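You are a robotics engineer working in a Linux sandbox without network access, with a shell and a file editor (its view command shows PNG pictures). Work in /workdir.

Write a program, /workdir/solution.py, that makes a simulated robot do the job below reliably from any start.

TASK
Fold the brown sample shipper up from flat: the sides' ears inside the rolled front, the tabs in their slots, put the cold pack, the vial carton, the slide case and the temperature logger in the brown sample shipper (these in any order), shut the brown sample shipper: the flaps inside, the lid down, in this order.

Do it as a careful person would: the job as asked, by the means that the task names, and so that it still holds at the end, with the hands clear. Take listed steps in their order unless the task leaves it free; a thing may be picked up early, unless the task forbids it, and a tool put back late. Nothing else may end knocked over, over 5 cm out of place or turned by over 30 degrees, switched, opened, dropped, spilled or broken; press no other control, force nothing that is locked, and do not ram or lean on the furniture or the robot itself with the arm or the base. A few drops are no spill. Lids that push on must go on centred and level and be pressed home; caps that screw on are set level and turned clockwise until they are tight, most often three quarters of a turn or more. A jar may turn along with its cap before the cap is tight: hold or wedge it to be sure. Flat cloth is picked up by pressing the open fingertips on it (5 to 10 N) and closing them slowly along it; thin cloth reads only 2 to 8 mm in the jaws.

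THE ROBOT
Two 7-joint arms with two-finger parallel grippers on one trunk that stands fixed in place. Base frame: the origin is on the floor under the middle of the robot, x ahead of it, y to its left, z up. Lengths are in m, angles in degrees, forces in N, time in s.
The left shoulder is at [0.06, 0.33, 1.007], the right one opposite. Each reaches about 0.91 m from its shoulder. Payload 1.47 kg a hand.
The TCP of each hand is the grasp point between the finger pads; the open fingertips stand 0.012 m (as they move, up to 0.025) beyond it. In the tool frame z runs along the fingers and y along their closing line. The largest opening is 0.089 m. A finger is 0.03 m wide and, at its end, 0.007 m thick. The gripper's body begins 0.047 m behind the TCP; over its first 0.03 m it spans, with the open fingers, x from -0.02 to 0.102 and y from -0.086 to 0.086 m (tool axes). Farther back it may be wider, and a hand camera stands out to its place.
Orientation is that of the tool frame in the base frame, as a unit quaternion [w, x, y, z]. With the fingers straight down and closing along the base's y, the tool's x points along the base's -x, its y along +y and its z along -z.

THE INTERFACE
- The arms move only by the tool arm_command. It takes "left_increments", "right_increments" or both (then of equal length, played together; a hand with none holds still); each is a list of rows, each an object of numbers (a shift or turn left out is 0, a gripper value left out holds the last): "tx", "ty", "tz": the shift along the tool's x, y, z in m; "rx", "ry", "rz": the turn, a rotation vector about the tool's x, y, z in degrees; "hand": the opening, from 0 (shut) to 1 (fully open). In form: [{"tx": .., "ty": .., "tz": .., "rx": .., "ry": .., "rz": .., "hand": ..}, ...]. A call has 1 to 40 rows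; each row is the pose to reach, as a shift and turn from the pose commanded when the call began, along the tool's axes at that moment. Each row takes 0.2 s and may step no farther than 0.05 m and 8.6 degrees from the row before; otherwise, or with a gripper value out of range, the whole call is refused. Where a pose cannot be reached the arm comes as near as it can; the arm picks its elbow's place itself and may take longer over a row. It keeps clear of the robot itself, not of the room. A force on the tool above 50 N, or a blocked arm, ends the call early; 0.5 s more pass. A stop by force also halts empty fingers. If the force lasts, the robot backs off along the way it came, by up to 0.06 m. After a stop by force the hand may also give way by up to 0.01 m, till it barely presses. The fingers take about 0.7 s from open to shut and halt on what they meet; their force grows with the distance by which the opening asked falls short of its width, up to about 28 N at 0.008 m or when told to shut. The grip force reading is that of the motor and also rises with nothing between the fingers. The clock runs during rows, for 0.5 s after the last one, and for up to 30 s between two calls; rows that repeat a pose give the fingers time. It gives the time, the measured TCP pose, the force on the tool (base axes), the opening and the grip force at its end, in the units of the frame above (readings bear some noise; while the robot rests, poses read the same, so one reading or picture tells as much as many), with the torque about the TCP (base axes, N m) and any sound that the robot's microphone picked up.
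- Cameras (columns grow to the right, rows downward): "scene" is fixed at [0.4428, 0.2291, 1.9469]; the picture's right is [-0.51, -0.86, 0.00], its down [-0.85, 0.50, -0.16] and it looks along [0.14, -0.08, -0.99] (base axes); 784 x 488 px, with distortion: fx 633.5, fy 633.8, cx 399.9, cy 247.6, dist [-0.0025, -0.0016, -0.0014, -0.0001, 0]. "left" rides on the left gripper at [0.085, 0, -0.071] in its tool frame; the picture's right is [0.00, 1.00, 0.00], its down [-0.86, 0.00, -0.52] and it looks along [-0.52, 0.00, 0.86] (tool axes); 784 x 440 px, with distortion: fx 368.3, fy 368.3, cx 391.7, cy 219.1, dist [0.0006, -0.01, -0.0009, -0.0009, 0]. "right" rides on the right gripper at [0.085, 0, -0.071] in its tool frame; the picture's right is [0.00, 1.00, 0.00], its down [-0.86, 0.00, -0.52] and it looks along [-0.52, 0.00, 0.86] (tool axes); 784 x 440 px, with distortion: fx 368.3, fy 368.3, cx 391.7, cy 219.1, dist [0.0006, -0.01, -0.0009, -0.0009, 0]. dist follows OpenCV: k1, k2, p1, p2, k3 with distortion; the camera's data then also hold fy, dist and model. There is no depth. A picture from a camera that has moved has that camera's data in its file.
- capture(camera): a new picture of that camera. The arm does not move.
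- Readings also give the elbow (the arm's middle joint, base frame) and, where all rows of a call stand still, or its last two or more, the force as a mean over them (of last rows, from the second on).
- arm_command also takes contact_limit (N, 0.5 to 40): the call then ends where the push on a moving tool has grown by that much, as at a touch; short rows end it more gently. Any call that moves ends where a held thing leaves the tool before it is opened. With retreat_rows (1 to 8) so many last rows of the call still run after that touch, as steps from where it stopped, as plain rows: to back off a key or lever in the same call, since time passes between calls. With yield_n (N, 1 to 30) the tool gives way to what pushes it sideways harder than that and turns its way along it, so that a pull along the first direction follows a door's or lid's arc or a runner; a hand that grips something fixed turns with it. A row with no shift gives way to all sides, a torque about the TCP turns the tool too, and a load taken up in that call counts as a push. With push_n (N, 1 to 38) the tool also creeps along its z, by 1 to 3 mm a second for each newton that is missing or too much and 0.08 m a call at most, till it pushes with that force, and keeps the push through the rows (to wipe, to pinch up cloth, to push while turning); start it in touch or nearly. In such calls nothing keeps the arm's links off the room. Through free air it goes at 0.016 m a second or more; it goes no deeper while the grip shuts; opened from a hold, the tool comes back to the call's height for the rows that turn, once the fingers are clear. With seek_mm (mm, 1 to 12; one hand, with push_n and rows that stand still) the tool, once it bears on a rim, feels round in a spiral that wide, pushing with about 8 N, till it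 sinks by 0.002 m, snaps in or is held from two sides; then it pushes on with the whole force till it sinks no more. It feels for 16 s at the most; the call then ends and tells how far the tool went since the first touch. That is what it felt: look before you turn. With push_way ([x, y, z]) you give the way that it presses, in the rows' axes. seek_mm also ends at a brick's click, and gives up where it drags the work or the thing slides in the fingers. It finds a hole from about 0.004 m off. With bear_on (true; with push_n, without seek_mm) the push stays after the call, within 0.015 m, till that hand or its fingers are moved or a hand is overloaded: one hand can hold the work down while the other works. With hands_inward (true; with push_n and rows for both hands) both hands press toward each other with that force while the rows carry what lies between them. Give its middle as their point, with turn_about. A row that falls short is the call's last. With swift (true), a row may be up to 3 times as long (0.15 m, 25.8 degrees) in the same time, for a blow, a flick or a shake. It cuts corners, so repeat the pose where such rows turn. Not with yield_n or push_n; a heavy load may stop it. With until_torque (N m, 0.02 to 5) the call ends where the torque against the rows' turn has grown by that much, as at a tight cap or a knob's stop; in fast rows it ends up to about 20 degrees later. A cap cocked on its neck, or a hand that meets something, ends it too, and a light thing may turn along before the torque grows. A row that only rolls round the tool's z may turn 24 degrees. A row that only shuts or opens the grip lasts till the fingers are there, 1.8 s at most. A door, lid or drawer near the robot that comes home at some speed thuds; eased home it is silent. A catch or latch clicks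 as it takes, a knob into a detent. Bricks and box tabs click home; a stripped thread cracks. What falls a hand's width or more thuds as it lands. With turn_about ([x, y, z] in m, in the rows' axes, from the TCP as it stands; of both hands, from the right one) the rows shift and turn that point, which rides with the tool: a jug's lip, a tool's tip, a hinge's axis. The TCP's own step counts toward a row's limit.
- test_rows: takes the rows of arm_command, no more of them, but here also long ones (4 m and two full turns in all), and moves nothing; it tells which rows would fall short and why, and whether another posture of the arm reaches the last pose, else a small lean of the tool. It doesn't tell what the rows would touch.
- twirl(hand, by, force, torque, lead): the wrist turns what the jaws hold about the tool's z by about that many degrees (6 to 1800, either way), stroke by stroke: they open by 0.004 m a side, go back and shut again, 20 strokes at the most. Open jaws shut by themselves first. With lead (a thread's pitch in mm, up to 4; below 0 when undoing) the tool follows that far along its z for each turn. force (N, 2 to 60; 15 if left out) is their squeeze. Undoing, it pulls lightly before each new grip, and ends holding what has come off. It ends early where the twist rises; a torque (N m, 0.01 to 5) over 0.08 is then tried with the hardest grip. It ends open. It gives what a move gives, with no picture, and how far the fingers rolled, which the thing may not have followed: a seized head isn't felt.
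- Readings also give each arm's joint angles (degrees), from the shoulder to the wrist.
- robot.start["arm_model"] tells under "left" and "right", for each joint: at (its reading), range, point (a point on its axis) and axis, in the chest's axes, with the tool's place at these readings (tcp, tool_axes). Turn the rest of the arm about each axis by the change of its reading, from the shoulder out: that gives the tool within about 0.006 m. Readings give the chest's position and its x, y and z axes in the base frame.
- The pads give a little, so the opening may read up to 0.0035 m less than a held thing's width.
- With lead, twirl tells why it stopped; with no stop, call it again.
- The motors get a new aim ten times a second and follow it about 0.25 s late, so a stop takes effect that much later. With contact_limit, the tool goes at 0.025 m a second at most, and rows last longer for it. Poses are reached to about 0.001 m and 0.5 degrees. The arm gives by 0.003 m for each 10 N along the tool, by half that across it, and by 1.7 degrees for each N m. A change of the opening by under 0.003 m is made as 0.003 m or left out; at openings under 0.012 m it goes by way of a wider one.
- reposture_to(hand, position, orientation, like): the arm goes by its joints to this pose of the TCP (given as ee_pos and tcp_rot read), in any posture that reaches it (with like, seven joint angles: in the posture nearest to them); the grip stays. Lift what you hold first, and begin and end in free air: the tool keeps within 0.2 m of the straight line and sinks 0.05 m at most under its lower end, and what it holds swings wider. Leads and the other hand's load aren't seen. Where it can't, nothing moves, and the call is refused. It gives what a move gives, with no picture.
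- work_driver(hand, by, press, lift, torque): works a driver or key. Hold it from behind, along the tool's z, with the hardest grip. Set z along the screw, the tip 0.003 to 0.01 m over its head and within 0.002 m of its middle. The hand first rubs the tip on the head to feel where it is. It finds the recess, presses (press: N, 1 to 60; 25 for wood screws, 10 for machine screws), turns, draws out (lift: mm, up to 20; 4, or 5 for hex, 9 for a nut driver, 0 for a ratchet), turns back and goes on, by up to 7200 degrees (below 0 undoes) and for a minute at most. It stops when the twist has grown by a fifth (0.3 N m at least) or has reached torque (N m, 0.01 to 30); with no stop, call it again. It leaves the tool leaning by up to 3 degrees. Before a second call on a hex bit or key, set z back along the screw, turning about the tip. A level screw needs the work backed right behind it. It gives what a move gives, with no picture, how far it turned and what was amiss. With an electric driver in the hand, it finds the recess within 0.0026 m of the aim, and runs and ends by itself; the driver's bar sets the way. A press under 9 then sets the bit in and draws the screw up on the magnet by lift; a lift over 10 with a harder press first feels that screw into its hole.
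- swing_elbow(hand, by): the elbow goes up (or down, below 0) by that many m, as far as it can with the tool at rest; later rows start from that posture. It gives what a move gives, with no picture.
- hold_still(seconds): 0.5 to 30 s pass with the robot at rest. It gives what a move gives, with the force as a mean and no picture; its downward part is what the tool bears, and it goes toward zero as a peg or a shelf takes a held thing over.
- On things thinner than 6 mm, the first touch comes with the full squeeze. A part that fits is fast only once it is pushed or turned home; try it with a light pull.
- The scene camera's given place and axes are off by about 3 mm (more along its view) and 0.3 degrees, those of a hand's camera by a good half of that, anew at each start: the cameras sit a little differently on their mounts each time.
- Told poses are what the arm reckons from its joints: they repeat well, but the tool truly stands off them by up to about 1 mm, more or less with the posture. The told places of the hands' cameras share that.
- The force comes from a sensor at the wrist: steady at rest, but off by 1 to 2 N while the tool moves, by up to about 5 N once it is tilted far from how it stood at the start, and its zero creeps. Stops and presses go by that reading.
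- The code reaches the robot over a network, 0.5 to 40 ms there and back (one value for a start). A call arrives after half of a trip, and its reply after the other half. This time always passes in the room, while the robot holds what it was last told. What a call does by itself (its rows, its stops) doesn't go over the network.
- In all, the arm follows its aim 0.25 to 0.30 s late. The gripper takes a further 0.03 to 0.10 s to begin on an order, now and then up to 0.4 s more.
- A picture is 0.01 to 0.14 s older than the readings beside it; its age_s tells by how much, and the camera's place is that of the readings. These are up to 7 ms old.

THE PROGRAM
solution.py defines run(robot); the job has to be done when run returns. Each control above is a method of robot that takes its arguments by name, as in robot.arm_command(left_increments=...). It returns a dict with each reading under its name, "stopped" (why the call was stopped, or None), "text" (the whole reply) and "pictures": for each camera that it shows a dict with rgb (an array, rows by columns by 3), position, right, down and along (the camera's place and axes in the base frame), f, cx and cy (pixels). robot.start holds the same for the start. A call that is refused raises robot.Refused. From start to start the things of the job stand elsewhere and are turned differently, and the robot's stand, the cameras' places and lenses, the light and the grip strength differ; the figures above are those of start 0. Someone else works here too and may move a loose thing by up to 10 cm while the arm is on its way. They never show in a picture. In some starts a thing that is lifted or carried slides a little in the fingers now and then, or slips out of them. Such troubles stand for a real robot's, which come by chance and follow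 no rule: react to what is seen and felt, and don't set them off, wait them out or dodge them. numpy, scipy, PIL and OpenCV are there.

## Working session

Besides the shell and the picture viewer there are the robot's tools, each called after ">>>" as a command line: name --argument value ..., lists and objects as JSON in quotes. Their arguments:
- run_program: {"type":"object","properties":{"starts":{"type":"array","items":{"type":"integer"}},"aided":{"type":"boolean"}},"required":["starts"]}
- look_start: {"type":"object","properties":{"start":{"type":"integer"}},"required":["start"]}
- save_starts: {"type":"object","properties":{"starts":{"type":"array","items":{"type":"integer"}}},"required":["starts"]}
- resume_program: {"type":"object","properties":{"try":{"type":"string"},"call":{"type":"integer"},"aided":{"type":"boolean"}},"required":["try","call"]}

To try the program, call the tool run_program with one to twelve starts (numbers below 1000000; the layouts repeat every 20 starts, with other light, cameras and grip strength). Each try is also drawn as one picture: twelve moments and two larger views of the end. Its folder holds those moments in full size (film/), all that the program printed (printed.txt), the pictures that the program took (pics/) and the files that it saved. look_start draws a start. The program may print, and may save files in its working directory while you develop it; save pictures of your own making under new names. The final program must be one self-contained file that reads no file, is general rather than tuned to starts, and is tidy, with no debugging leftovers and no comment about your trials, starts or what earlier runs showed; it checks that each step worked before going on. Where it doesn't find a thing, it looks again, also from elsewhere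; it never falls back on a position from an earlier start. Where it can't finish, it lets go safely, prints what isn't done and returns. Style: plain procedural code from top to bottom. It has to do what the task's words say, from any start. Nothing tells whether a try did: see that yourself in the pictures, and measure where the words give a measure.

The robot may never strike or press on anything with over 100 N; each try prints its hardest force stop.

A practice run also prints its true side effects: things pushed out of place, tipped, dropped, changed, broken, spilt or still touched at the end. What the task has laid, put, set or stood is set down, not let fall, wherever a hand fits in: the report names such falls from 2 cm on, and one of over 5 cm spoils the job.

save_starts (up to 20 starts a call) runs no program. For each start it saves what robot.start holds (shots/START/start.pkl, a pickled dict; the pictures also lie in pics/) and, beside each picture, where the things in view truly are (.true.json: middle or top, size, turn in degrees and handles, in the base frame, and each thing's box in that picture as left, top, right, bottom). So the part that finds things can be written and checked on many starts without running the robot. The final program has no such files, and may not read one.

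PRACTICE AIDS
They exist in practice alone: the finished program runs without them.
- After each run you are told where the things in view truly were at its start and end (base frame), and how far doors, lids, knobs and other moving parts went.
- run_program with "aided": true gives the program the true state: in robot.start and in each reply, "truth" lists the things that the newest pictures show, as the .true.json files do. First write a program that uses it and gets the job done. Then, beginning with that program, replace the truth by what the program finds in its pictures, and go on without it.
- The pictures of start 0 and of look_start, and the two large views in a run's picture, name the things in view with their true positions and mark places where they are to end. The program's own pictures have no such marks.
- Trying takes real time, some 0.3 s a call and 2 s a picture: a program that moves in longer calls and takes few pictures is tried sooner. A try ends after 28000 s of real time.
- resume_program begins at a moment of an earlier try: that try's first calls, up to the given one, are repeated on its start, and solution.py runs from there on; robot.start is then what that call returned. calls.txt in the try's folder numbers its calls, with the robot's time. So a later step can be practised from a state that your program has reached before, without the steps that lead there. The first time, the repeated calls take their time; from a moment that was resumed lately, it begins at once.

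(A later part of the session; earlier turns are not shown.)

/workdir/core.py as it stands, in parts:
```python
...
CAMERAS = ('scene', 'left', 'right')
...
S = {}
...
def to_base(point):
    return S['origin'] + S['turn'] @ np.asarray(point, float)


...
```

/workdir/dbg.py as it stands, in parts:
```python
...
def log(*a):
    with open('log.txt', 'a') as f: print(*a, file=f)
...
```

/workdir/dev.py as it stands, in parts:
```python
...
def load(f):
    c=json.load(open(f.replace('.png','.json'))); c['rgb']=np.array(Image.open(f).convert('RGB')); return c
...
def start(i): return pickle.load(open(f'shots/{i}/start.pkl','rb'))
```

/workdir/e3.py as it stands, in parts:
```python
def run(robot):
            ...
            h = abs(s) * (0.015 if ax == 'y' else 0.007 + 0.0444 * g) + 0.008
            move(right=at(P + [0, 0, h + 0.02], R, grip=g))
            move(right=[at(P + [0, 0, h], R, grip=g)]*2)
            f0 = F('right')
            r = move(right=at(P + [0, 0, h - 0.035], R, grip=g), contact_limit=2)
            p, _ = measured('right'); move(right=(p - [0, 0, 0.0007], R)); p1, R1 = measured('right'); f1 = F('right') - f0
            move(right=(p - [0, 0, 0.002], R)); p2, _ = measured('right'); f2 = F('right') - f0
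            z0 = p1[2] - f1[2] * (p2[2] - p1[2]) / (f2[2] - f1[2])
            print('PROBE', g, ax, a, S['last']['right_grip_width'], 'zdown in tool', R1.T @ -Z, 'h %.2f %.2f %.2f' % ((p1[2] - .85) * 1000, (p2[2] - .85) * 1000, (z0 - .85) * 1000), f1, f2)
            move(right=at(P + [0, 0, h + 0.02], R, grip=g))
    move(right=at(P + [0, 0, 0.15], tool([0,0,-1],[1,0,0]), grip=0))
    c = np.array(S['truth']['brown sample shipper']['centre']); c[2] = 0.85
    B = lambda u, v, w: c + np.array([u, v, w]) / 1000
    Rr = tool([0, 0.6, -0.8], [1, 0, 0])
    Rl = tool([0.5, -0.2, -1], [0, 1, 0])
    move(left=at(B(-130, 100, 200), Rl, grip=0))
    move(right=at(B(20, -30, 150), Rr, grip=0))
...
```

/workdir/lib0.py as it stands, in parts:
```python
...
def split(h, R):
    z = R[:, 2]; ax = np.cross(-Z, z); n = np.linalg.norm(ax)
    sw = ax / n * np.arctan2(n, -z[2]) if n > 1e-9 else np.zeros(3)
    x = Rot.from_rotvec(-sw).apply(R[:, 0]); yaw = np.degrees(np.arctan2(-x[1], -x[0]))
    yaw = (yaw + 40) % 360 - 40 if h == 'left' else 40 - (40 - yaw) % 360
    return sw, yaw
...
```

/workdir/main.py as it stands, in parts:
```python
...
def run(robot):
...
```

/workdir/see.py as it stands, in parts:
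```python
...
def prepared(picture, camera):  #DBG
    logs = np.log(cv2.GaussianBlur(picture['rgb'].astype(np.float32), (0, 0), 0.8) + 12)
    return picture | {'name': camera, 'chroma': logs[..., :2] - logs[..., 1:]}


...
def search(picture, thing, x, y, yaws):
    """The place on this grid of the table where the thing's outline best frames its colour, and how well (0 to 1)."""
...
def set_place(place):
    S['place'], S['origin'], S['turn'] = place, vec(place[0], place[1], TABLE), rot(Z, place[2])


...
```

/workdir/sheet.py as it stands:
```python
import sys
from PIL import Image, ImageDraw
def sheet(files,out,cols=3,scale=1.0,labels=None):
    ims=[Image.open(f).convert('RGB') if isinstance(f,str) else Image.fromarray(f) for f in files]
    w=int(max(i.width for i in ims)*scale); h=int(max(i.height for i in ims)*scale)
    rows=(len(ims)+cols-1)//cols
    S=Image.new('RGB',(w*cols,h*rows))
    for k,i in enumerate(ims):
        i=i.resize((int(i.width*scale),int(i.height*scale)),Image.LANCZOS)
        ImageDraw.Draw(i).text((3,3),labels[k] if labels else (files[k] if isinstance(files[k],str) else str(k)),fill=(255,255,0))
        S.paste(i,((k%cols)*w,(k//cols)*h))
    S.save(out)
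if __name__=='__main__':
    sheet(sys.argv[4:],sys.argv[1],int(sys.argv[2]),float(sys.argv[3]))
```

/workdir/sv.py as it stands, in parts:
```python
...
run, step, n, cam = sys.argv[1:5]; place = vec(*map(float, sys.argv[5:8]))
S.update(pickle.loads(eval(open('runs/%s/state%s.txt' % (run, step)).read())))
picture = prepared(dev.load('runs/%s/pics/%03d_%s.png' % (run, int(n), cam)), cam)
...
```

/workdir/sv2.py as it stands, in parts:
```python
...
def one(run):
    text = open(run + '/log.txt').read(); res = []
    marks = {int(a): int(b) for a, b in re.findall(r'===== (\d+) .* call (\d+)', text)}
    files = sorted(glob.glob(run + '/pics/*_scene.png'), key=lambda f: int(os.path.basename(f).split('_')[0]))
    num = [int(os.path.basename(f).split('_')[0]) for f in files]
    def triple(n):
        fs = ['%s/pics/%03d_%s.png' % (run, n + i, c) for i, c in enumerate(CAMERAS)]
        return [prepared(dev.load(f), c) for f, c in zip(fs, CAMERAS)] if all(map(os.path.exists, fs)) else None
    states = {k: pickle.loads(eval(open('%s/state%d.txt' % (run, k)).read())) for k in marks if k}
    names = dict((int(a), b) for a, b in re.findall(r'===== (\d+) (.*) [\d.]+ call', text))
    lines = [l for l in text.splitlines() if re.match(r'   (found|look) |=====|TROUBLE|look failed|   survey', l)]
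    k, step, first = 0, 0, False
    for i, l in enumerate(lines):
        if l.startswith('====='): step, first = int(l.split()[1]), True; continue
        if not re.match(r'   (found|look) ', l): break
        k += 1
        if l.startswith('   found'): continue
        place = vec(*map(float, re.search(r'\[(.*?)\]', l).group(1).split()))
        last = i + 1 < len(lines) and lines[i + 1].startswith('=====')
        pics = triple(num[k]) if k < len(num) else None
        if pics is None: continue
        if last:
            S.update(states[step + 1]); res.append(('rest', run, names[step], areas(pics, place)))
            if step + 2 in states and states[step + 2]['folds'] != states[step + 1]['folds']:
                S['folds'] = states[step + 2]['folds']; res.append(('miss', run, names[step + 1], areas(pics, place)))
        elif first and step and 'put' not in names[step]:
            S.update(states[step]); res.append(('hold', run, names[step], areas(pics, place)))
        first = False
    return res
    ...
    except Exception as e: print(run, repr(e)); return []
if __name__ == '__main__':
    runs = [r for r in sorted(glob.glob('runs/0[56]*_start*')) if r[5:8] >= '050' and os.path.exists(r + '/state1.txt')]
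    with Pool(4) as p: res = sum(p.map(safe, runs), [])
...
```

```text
truly, at the start (base frame, m): brown sample shipper middle [0.475, 0.199, 0.851], turned -21.0 degrees; cold pack middle [0.376, -0.071, 0.858], turned -126.0 degrees; brown sample shipper inside top [0.475, 0.201, 0.853], turned -21.0 degrees; vial carton middle [0.477, -0.073, 0.861], turned -93.0 degrees; slide case middle [0.534, -0.073, 0.858], turned -81.0 degrees; temperature logger middle [0.602, -0.024, 0.858], turned -96.0 degrees; brown sample shipper left front ear middle [0.34, 0.126, 0.851], turned to -0.0 degrees (shut 90.0, open 0.0); brown sample shipper left side middle [0.382, 0.235, 0.851], turned to 0.0 degrees (shut 90.0, open 0.0); brown sample shipper front wall middle [0.434, 0.093, 0.851], turned to -0.0 degrees (shut 90.0, open 0.0); brown sample shipper wall top middle [0.424, 0.069, 0.851], turned to 0.0 degrees (shut 90.0, open 0.0); brown sample shipper inner wall middle [0.415, 0.045, 0.851], turned to 0.0 degrees (shut 90.0, open 0.0); brown sample shipper left back ear middle [0.424, 0.341, 0.851], turned to 0.0 degrees (shut 90.0, open 0.0); brown sample shipper right front ear middle [0.525, 0.055, 0.851], turned to -0.0 degrees (shut 90.0, open 0.0); brown sample shipper right side middle [0.567, 0.164, 0.851], turned to 0.0 degrees (shut 90.0, open 0.0); brown sample shipper back wall middle [0.516, 0.306, 0.851], turned to -0.0 degrees (shut 90.0, open 0.0); pipette plunger middle [0.69, -0.35, 1.096], slid to -0.0 (shut 0.0, open 0.014)
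truly, at the end (base frame, m): brown sample shipper middle [0.473, -0.106, 0.851], turned -1.0 degrees; brown sample shipper inside top [0.473, -0.104, 0.853], turned -1.0 degrees; thumb nut middle [0.401, -0.453, 0.876], turned -90.0 degrees; brown sample shipper left front ear middle [0.424, -0.194, 0.874], turned to 89.6 degrees (shut 90.0, open 0.0); brown sample shipper wall top middle [0.472, -0.194, 0.896], turned to 91.7 degrees (shut 90.0, open 0.0); purple vial middle [0.401, -0.495, 0.876], turned -90.0 degrees; thumb nut middle [0.485, -0.453, 0.876], turned -90.0 degrees; brown sample shipper front wall middle [0.472, -0.198, 0.874], turned to 89.4 degrees (shut 90.0, open 0.0); brown sample shipper inner wall middle [0.472, -0.191, 0.874], turned to 87.4 degrees (shut 90.0, open 0.0); red vial middle [0.443, -0.495, 0.876], turned -90.0 degrees; brown sample shipper lid flap middle [0.472, -0.184, 0.873], turned to 100.4 degrees (shut 90.0, open 0.0); thermometer middle [0.569, -0.453, 0.904], turned -90.0 degrees; yellow vial middle [0.485, -0.495, 0.876], turned -90.0 degrees; brown sample shipper left side middle [0.397, -0.105, 0.874], turned to 89.3 degrees (shut 90.0, open 0.0); brown sample shipper left lid wing middle [0.401, -0.103, 0.876], turned to 87.5 degrees (shut 90.0, open 0.0); blue vial middle [0.443, -0.537, 0.876], turned -90.0 degrees
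truly, parts that move: brown sample shipper left front ear turns from 90 (shut) to 0 (open) degrees: -0 at the start, -13.6 to 164.3 on the way, 89.6 at the end; brown sample shipper left side turns from 90 (shut) to 0 (open) degrees: 0 at the start, 0 to 140.9 on the way, 89.3 at the end; brown sample shipper front wall turns from 90 (shut) to 0 (open) degrees: -0 at the start, -0.1 to 90.7 on the way, 89.4 at the end; brown sample shipper wall top turns from 90 (shut) to 0 (open) degrees: 0 at the start, 0 to 93.9 on the way, 91.7 at the end; brown sample shipper inner wall turns from 90 (shut) to 0 (open) degrees: 0 at the start, 0 to 138.5 on the way, 87.4 at the end; brown sample shipper left back ear turns from 90 (shut) to 0 (open) degrees: 0 at the start, -13.6 to 162.1 on the way, 91 at the end; brown sample shipper right front ear turns from 90 (shut) to 0 (open) degrees: -0 at the start, -2 to 159.5 on the way, 89.6 at the end; brown sample shipper right side turns from 90 (shut) to 0 (open) degrees: 0 at the start, 0 to 135.3 on the way, 89.3 at the end
The shipper is folded, loaded and shut.

start 315: the program ran to its end; ended at 816 s after 551 calls; force stops 0; side effects: none; picture: runs/064_start315/film.png
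truly, at the start (base frame, m): brown sample shipper middle [0.475, 0.188, 0.851], turned -14.0 degrees; cold pack middle [0.364, -0.063, 0.858], turned -102.0 degrees; brown sample shipper inside top [0.475, 0.189, 0.853], turned -14.0 degrees; vial carton middle [0.443, -0.079, 0.861], turned -119.0 degrees; slide case middle [0.522, -0.084, 0.858], turned -82.0 degrees; temperature logger middle [0.593, -0.077, 0.858], turned -76.0 degrees; brown sample shipper left side middle [0.379, 0.211, 0.851], turned to 0.0 degrees (shut 90.0, open 0.0); brown sample shipper left back ear middle [0.406, 0.322, 0.851], turned to 0.0 degrees (shut 90.0, open 0.0); brown sample shipper back wall middle [0.502, 0.298, 0.851], turned to -0.0 degrees (shut 90.0, open 0.0); brown sample shipper left front ear middle [0.351, 0.098, 0.851], turned to -0.0 degrees (shut 90.0, open 0.0); brown sample shipper front wall middle [0.447, 0.077, 0.851], turned to -0.0 degrees (shut 90.0, open 0.0); thumb nut middle [0.401, -0.403, 0.876], turned -90.0 degrees; brown sample shipper inner wall middle [0.435, 0.027, 0.851], turned to 0.0 degrees (shut 90.0, open 0.0); brown sample shipper wall top middle [0.441, 0.051, 0.851], turned to 0.0 degrees (shut 90.0, open 0.0); brown sample shipper right side middle [0.571, 0.164, 0.851], turned to 0.0 degrees (shut 90.0, open 0.0); brown sample shipper right back ear middle [0.598, 0.274, 0.851], turned to 0.0 degrees (shut 90.0, open 0.0)
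truly, at the end (base frame, m): brown sample shipper middle [0.459, -0.107, 0.851], turned -2.0 degrees; brown sample shipper inside top [0.459, -0.106, 0.853], turned -2.0 degrees; thumb nut middle [0.401, -0.403, 0.876], turned -90.0 degrees; purple vial middle [0.401, -0.445, 0.876], turned -90.0 degrees; brown sample shipper wall top middle [0.456, -0.196, 0.896], turned to 91.1 degrees (shut 90.0, open 0.0); brown sample shipper left front ear middle [0.408, -0.194, 0.874], turned to 89.6 degrees (shut 90.0, open 0.0); red vial middle [0.443, -0.445, 0.876], turned -90.0 degrees; thumb nut middle [0.485, -0.403, 0.876], turned -90.0 degrees; brown sample shipper front wall middle [0.456, -0.199, 0.874], turned to 89.4 degrees (shut 90.0, open 0.0); brown sample shipper inner wall middle [0.456, -0.192, 0.874], turned to 88.0 degrees (shut 90.0, open 0.0); brown sample shipper lid flap middle [0.457, -0.185, 0.874], turned to 99.9 degrees (shut 90.0, open 0.0); yellow vial middle [0.485, -0.445, 0.876], turned -90.0 degrees; thermometer middle [0.569, -0.403, 0.904], turned -90.0 degrees; blue vial middle [0.443, -0.487, 0.876], turned -90.0 degrees; vial holder middle [0.485, -0.445, 0.888], turned -90.0 degrees; green vial middle [0.527, -0.445, 0.876], turned -90.0 degrees
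truly, parts that move: brown sample shipper left side turns from 90 (shut) to 0 (open) degrees: 0 at the start, 0 to 140.4 on the way, 89.3 at the end; brown sample shipper left back ear turns from 90 (shut) to 0 (open) degrees: 0 at the start, -12.4 to 162.2 on the way, 90.6 at the end; brown sample shipper back wall turns from 90 (shut) to 0 (open) degrees: -0 at the start, -2 to 6.4 on the way, 6.4 at the end; brown sample shipper left front ear turns from 90 (shut) to 0 (open) degrees: -0 at the start, -12.4 to 163.2 on the way, 89.6 at the end; brown sample shipper front wall turns from 90 (shut) to 0 (open) degrees: -0 at the start, -0.2 to 90.7 on the way, 89.4 at the end; brown sample shipper inner wall turns from 90 (shut) to 0 (open) degrees: 0 at the start, 0 to 137 on the way, 88 at the end; brown sample shipper wall top turns from 90 (shut) to 0 (open) degrees: 0 at the start, 0 to 93.3 on the way, 91.1 at the end; brown sample shipper right side turns from 90 (shut) to 0 (open) degrees: 0 at the start, 0 to 135.1 on the way, 89.2 at the end
Trouble: stopped in row 9 (right hand): the held thing left the tool; the commanded pose is now the measured one.
The shipper is folded, loaded and shut.
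```

```bash
cd /workdir; sed -n '/===== 6/,$p' runs/064_start309/log.txt | cut -c1-170 | head -16; ls runs/064_start309/pics/*.png | sed 's/.*\///' | tail -12 | tr '\n' ' '; echo; sed -n '/===== 3/,/TROUBLE/p' runs/064_start348/log.txt | grep -v "^search\|unwound\| push \| lift " | cut -c1-130 | head -48
```

```text
===== 6 put the items in 362.5 call 243
search cold pack [ 416.8 -231.3  102. ] 0.8
search vial carton [ 506.8 -180.3   96. ] 0.98
search slide case [ 565.3 -204.3   84. ] 0.73
search temperature logger [494.8  -4.8 174. ] 0.89
temperature logger right (array([-12.1, -93.5,   0. ]), array([-1., -0.,  0.]), 0) (array([-30., -35.,   3.]), array([0., 1., 0.]), np.float64(0.0)) 32 8
TROUBLE the temperature logger is not under the hand [('left_ee_pos', [0.2999, 0.4702, 1.1305]), ('left_joint angles', [16.5, -44.3, -26.7, 121.3, -18.5, 99.2, -136.3]), 
374.6 end L(0 -0 0) R(0 -0 -0) LS=90 RS=90 LFe=90 RFe=90? LBe=91 RBe=91 FW=89 WT=93 IW=86 BW=0 LID=0? LW=0? RW=0? FL=0?
   look [517.8  86.7  -6.6] err [0.8 1.7 0.4] n 282 [322, 352, 114] stray [0, 0, 0] call 254
search cold pack [ 417.2 -231.3  102. ] 0.8
search vial carton [ 505.7 -180.3   96. ] 0.98
search slide case [ 567.2 -205.8   78. ] 0.73
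search temperature logger [495.2  -4.8 174. ] 0.89
temperature logger right (array([-12. , -93.5,   0. ]), array([-1., -0.,  0.]), 0) (array([-30., -35.,   3.]), array([0., 1., 0.]), np.float64(0.0)) 32 8
TROUBLE the temperature logger is not under the hand [('left_ee_pos', [0.3002, 0.4695, 1.13]), ('left_joint angles', [16.2, -44.2, -26.5, 121.4, -18.3, 99.1, -136.4]), ('
394.6 end L(0 -0 0) R(0 0 -0) LS=90 RS=90 LFe=90 RFe=90? LBe=91 RBe=91 FW=89 WT=93 IW=86 BW=0 LID=0? LW=0? RW=0? FL=0?
376_scene.png 377_left.png 378_right.png 381_right.png 387_scene.png 388_left.png 389_right.png 392_right.png 398_scene.png 399_left.png 400_right.png 403_right.png 
===== 3 bend the front ears in and crease the front 164.7 call 114
185.5 hold L(-3 -2 26) R(0 0 0) 
   look [405.6  65.6 -30.8] err [0.6 1.6 0.2] n 92 [175, 0, 53] stray [0, 0, 0] call 122
190.6 ear L(-3 -2 26) R(-0 -1 0) RS=72 RFe=161
195.8 ear rest L(-3 -2 26) R(0 -0 0) RFe=91
202.5 ear L(-3 -2 26) R(0 -0 0) LFe=163
207.7 ear rest L(-2 -1 26) R(-0 0 0) LFe=93
225.7 free L(-1 2 25) R(0 -0 0) WT=1 IW=20
227.1 preload 3 L(-1 2 25) R(-3 -10 4) 
228.4 45 [-0.094, -0.194, 1.2231] L(-1 2 25) R(-1 -5 2) FW=3 WT=10 IW=39
230.9 max [-23.8  24.3] L(-1 2 25) R(1 -3 2) IW=133
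234.0 rest L(-1 2 25) R(-0 -0 -0) FW=1 WT=1 IW=72
252.0 free L(1 2 24) R(0 0 0) FW=13 WT=1 IW=72
254.9 preload 3 L(1 2 24) R(0 -7 2) IW=78
255.7 preload 4.5 L(1 2 24) R(-2 -12 3) 
257.0 45 [-0.0639, -0.1809, 1.2331] L(1 2 24) R(0 -3 -1) FW=48 IW=72
259.6 max [ 7.9 44.1] L(1 2 24) R(1 -2 0) FW=84
264.2 rest L(1 2 24) R(0 0 -0) FW=45
   look [406.9  65.7 -30.6] err [1.9 1.7 0.4] n 112 [166, 155, 0] stray [0, 0, 0] call 185
===== 4 bring the front within reach 278.7 call 185
   look [406.8  65.6 -30.6] err [1.8 1.6 0.4] n 110 [166, 154, 0] stray [0, 0, 0] call 188
===== 5 roll the front and seat its tabs 278.7 call 188
286.8 sq 50 89.30000000000001 L(-0 0 2) R(0 0 -0) 
287.7 sq 47 81.5 L(-0 0 3) R(-0 0 0) LS=78 RS=75
293.3 sq 44 73.89999999999999 L(-0 -0 4) R(-0 0 -0) LS=83 RS=80
294.0 sq 41 68.0 L(0 0 4) R(0 0 0) LS=87 RS=85
295.3 sq 38 62.4 L(0 -0 4) R(0 0 0) LS=92 RS=89
296.6 sq 31 68.3 L(0 0 8) R(-0 0 0) RS=92
303.9 roll 35 6 70 40.300000000000004 0.3 L(0 0 7) R(1 -4 1) IW=78
305.0 roll 50 6 72 40.0 0.1 L(1 0 6) R(2 -3 -0) FW=57
306.2 roll 65 8 74 40.300000000000004 0.0 L(0 0 6) R(2 -3 0) FW=69
307.3 roll 78 10 76 40.300000000000004 0.0 L(1 0 6) R(2 -3 0) FW=78 WT=3 IW=82
308.5 roll 88 12 78 40.300000000000004 0.3 L(0 0 6) R(1 -3 0) IW=93
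310.2 roll 90 15 80 42.3 7.7 L(0 1 5) R(2 -4 -1) LBe=105 RBe=103 FW=60 IW=110 | (0 12) -0.4 1
311.1 roll 90 30 82 41.7 8.5 L(1 -0 5) R(0 -3 2) FW=64 IW=113 | (0 12) -0.4 
312.6 roll 90 42 86 41.7 17.1 L(1 -0 5) R(-1 -3 5) IW=117 | (0 12) -0.4 
313.5 roll 90 52 92 43.1 27.6 L(1 -0 5) R(-1 -4 9)  | (0 12) -0.4 
314.5 roll 90 60 98 43.7 28.1 L(1 -0 5) R(-1 -8 21)  | (0 13) -0.4 
TROUBLE the inner wall jams [('left_ee_pos', [0.451, 0.1398, 0.904]), ('left_joint angles', [2.9, -2.5, 22.8, 130.7, 1.4, 51.2, 84
```

```bash
cd /workdir && python3 sheet.py v/a.png 2 0.8 runs/064_start309/pics/398_scene.png runs/064_start309/pics/399_left.png runs/064_start309/pics/400_right.png runs/064_start309/pics/403_right.png; for f in runs/058_start10[345]/log.txt runs/064_start3[0135]*/log.txt; do echo $f $(grep -A6 " roll 35 " $f | head -7 | sed 's/.*R(/R(/' | tr '\n' ';' | cut -c1-230); done
```

```text
runs/058_start103/log.txt R(0 -1 2) FW=46 IW=71;R(0 -0 1) FW=57 IW=73;R(-1 -1 1) FW=71;R(-0 -1 1) FW=78 WT=3 IW=78;R(0 -0 1) FW=84 IW=84;R(1 -0 1) FW=90 IW=89;R(-1 0 2) WT=6 IW=102;
runs/058_start104/log.txt R(1 -2 1) ;R(1 -2 0) FW=60;R(1 -2 1) FW=72;R(0 -3 1) FW=83 IW=72;R(2 -2 1) FW=90 WT=4 IW=81;R(-0 -2 1) FW=87 IW=91;R(0 -1 1) WT=6 IW=104;
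runs/058_start105/log.txt R(-1 -2 2) IW=72;R(-1 -1 1) FW=58;R(-0 -1 1) FW=70;R(-0 -2 2) FW=80 WT=3 IW=75;R(-0 -1 2) FW=83 IW=85;R(-1 -1 2) FW=90 IW=87;R(-0 -3 2) WT=5 IW=102;
runs/064_start309/log.txt R(-0 -2 2) RBe=90;R(-0 -2 1) FW=61;R(-0 -2 1) FW=72;R(0 -3 1) FW=86 IW=69;R(-0 -2 1) FW=90 WT=4 IW=79;R(0 -1 2) IW=90;R(0 -1 2) WT=6 IW=104;
runs/064_start315/log.txt R(0 -0 2) ;R(-0 -0 1) FW=59;R(0 -1 1) FW=72;R(0 -1 2) FW=84 IW=71;R(-0 -0 2) FW=90 WT=4 IW=81;R(-0 -0 2) FW=87 IW=92;R(-0 -0 3) WT=6 IW=105;
runs/064_start337/log.txt R(1 -0 2) IW=71;R(-0 0 0) FW=60;R(0 -0 1) FW=74;R(1 -1 1) FW=85;R(0 -0 1) FW=90 WT=4 IW=82;R(1 -0 2) IW=90;R(1 -1 2) WT=6 IW=104;
runs/064_start350/log.txt R(-1 -0 0) ;R(-0 -0 1) FW=58;R(-2 -0 1) FW=70 IW=67;R(-0 -1 1) FW=82 IW=70;R(-1 -1 1) FW=91 WT=4 IW=76;R(-0 0 1) FW=88 IW=88;R(-1 0 2) WT=6 IW=102;
runs/064_start352/log.txt R(-0 -2 2) IW=69;R(0 -1 -0) FW=59 IW=72;R(1 -1 1) FW=71;R(0 -1 1) FW=83;R(1 -1 1) FW=90 WT=4 IW=79;R(-0 -1 2) IW=89;R(0 -3 -0) IW=105;
runs/064_start357/log.txt R(0 -2 2) ;R(-0 -1 1) FW=60 IW=70;R(0 -2 0) FW=72;R(0 -2 1) FW=86;R(1 -1 1) FW=90 WT=4 IW=79;R(-0 -1 1) IW=91;R(1 -1 2) WT=6 IW=104;
```

View /workdir/v/a.png

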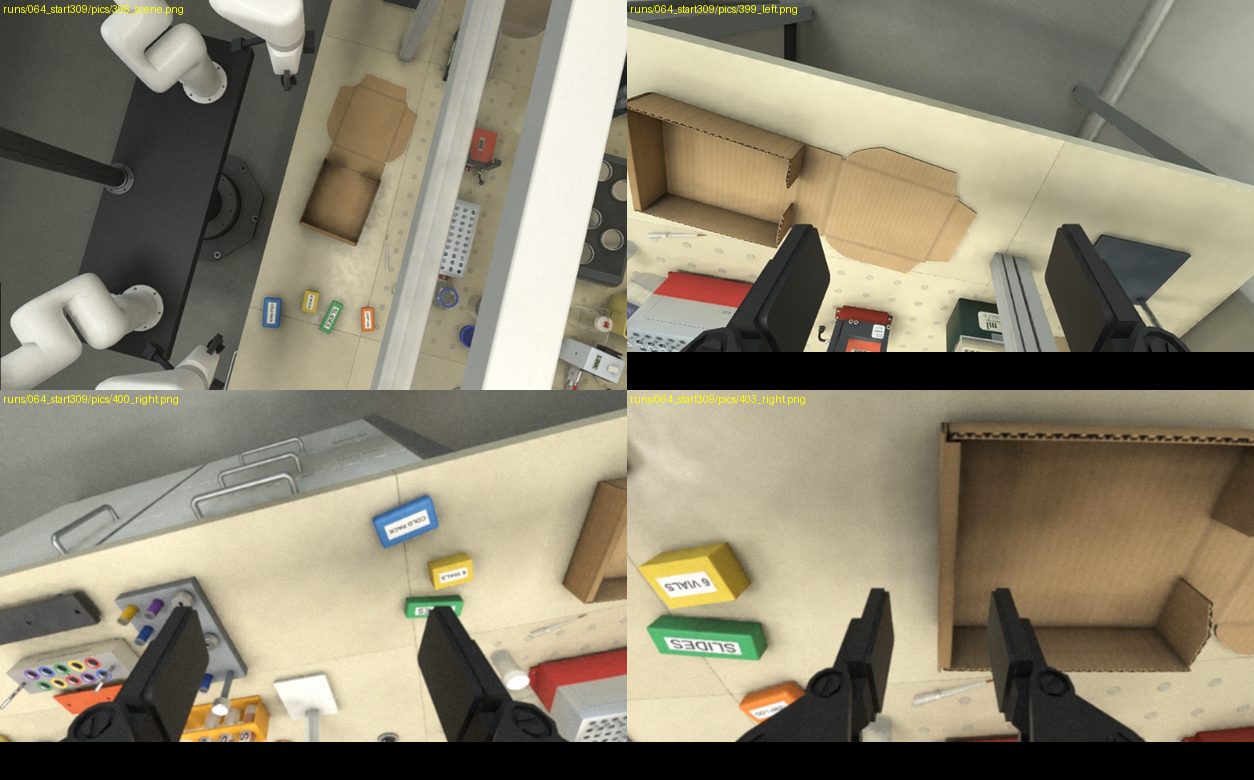

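```bash
cd /workdir && cat > fm.py <<'E'
import sys, pickle, dev, glob, re, os
from multiprocessing import Pool
exec(''.join(open(f).read() for f in ['core.py', 'see.py', 'fold.py', 'load.py', 'lid.py']))
real = likeness
def one(run):
    global likeness
    text = open(run + '/log.txt').read()
    m = re.search(r'===== (\d+) put', text)
    if not m: return
    before = text[:m.start()]
    k = len(re.findall(r'^   (found|look) ', before, re.M)) + len(re.findall(r'^look failed.*\nlook failed', before, re.M))
    num = sorted(int(os.path.basename(f).split('_')[0]) for f in glob.glob(run + '/pics/*_scene.png'))
    S.update(pickle.loads(eval(open('%s/state%s.txt' % (run, m.group(1))).read()))); set_place(S['place'])
    pics = [prepared(dev.load('%s/pics/%03d_%s.png' % (run, num[k] + i, c)), c) for i, c in enumerate(CAMERAS)]
    out = [run[5:]]
    for name in ('temperature logger', 'vial carton'):
        for least in (0.5, 0.65, 0.8):
            def likeness(p, c, t, strict=False):
                a, b = real(p, c, t); return a, b & (a > least)
            o = to_base((0, 10, 0))
            false = [search(p, name, o[0] + np.arange(-110, 110, 1.5), o[1] + np.arange(-110, 130, 1.5), range(0, 180, 12))[1] for p in pics]
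            o = to_base((0, -290, 0))
            true = [search(p, name, o[0] + np.arange(-250, 300, 1.5), o[1] + np.arange(-150, 140, 1.5), range(0, 180, 12))[1] for p in pics]
            out.append((max(false), max(true), true[0]))
            if name == 'vial carton': break
    return out
def safe(r):
    try: return one(r)
    except Exception as e: return [r, repr(e)]
if __name__ == '__main__':
    runs = [r for r in sorted(glob.glob('runs/0[56]*_start*')) if r[5:8] >= '052' and os.path.exists(r + '/state1.txt')]
    with Pool(2) as p:
        for r in p.map(safe, runs):
            if r and (isinstance(r[1], str) or r[1][0] > 0.15 or r[3][1] < 0.5 or r[4][0] > 0.2): print(r[0], ' | '.join(x if isinstance(x, str) else '%.2f %.2f %.2f' % x for x in r[1:]))
    print(len(runs))
E
time python3 fm.py
```

```text
052_start22 0.34 0.81 0.71 | 0.00 0.63 0.41 | 0.00 0.57 0.27 | 0.00 0.97 0.96
052_start27 0.18 0.95 0.91 | 0.00 0.91 0.78 | 0.00 0.78 0.62 | 0.00 0.99 0.91
052_start28 0.31 0.65 0.51 | 0.00 0.64 0.38 | 0.00 0.60 0.23 | 0.00 0.99 0.96
052_start29 0.55 0.83 0.83 | 0.00 0.67 0.67 | 0.00 0.49 0.49 | 0.00 0.98 0.94
052_start31 0.24 0.95 0.92 | 0.00 0.91 0.86 | 0.00 0.83 0.73 | 0.02 0.97 0.96
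052_start34 0.44 0.78 0.78 | 0.00 0.57 0.56 | 0.00 0.48 0.35 | 0.00 0.98 0.78
053_start68 0.17 0.69 0.56 | 0.00 0.67 0.46 | 0.00 0.63 0.33 | 0.00 0.99 0.98
053_start69 0.36 0.94 0.94 | 0.00 0.70 0.70 | 0.00 0.30 0.30 | 0.00 0.99 0.88
053_start71 0.44 0.95 0.85 | 0.00 0.90 0.62 | 0.00 0.81 0.47 | 0.00 0.97 0.96
053_start75 0.33 0.83 0.79 | 0.00 0.65 0.44 | 0.00 0.60 0.32 | 0.00 0.98 0.71
053_start76 0.33 0.91 0.80 | 0.00 0.84 0.64 | 0.00 0.74 0.46 | 0.01 0.99 0.92
053_start77 0.49 0.57 0.30 | 0.00 0.55 0.29 | 0.00 0.47 0.20 | 0.00 0.98 0.72
053_start78 0.27 0.92 0.84 | 0.00 0.80 0.56 | 0.00 0.63 0.43 | 0.00 0.98 0.87
053_start79 0.39 0.75 0.75 | 0.00 0.55 0.55 | 0.00 0.43 0.25 | 0.00 0.97 0.80
057_start101 0.20 0.78 0.78 | 0.00 0.67 0.65 | 0.00 0.65 0.46 | 0.00 0.98 0.88
057_start103 0.40 0.92 0.86 | 0.01 0.81 0.67 | 0.00 0.67 0.44 | 0.00 0.99 0.90
057_start104 0.27 0.76 0.76 | 0.00 0.47 0.47 | 0.00 0.24 0.24 | 0.00 0.88 0.88
057_start105 0.51 0.81 0.81 | 0.00 0.60 0.60 | 0.00 0.31 0.31 | 0.00 0.91 0.74
057_start113 0.30 0.93 0.72 | 0.00 0.86 0.61 | 0.00 0.77 0.44 | 0.00 0.99 0.97
058_start100 0.31 0.92 0.90 | 0.00 0.78 0.78 | 0.00 0.63 0.57 | 0.00 0.97 0.91
058_start103 0.41 0.94 0.86 | 0.00 0.82 0.68 | 0.00 0.68 0.46 | 0.01 0.99 0.90
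058_start104 0.27 0.77 0.77 | 0.00 0.46 0.46 | 0.00 0.24 0.24 | 0.00 0.86 0.86
058_start105 0.51 0.81 0.81 | 0.00 0.61 0.61 | 0.00 0.32 0.30 | 0.00 0.91 0.73
058_start106 0.46 0.86 0.86 | 0.00 0.79 0.79 | 0.00 0.69 0.69 | 0.02 0.99 0.93
060_start211 0.35 0.96 0.91 | 0.00 0.92 0.83 | 0.00 0.83 0.67 | 0.00 0.97 0.95
060_start217 0.40 0.51 0.31 | 0.00 0.44 0.29 | 0.00 0.40 0.25 | 0.01 0.98 0.88
060_start29 0.56 0.83 0.83 | 0.00 0.69 0.69 | 0.00 0.48 0.48 | 0.00 0.99 0.93
060_start71 0.42 0.96 0.85 | 0.00 0.92 0.59 | 0.00 0.83 0.47 | 0.00 0.98 0.96
064_start216 0.43 0.91 0.78 | 0.00 0.83 0.61 | 0.00 0.72 0.39 | 0.00 0.99 0.90
064_start309 0.65 0.74 0.74 | 0.00 0.52 0.52 | 0.00 0.06 0.06 | 0.00 0.98 0.79
064_start323 0.42 0.90 0.66 | 0.00 0.77 0.43 | 0.00 0.65 0.20 | 0.00 0.99 0.84
064_start337 0.34 0.53 0.34 | 0.00 0.46 0.31 | 0.00 0.42 0.29 | 0.00 0.99 0.96
064_start346 0.57 0.74 0.74 | 0.00 0.44 0.44 | 0.00 0.30 0.30 | 0.00 0.99 0.80
064_start348 0.51 0.78 0.55 | 0.00 0.76 0.35 | 0.00 0.68 0.16 | 0.00 0.98 0.95
064_start352 0.16 0.94 0.94 | 0.00 0.84 0.84 | 0.00 0.63 0.63 | 0.00 0.98 0.97
064_start357 0.50 0.45 0.28 | 0.00 0.42 0.26 | 0.00 0.35 0.15 | 0.00 0.97 0.94
44
real	0m40.611s
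user	1m16.090s
sys	0m0.321s
```

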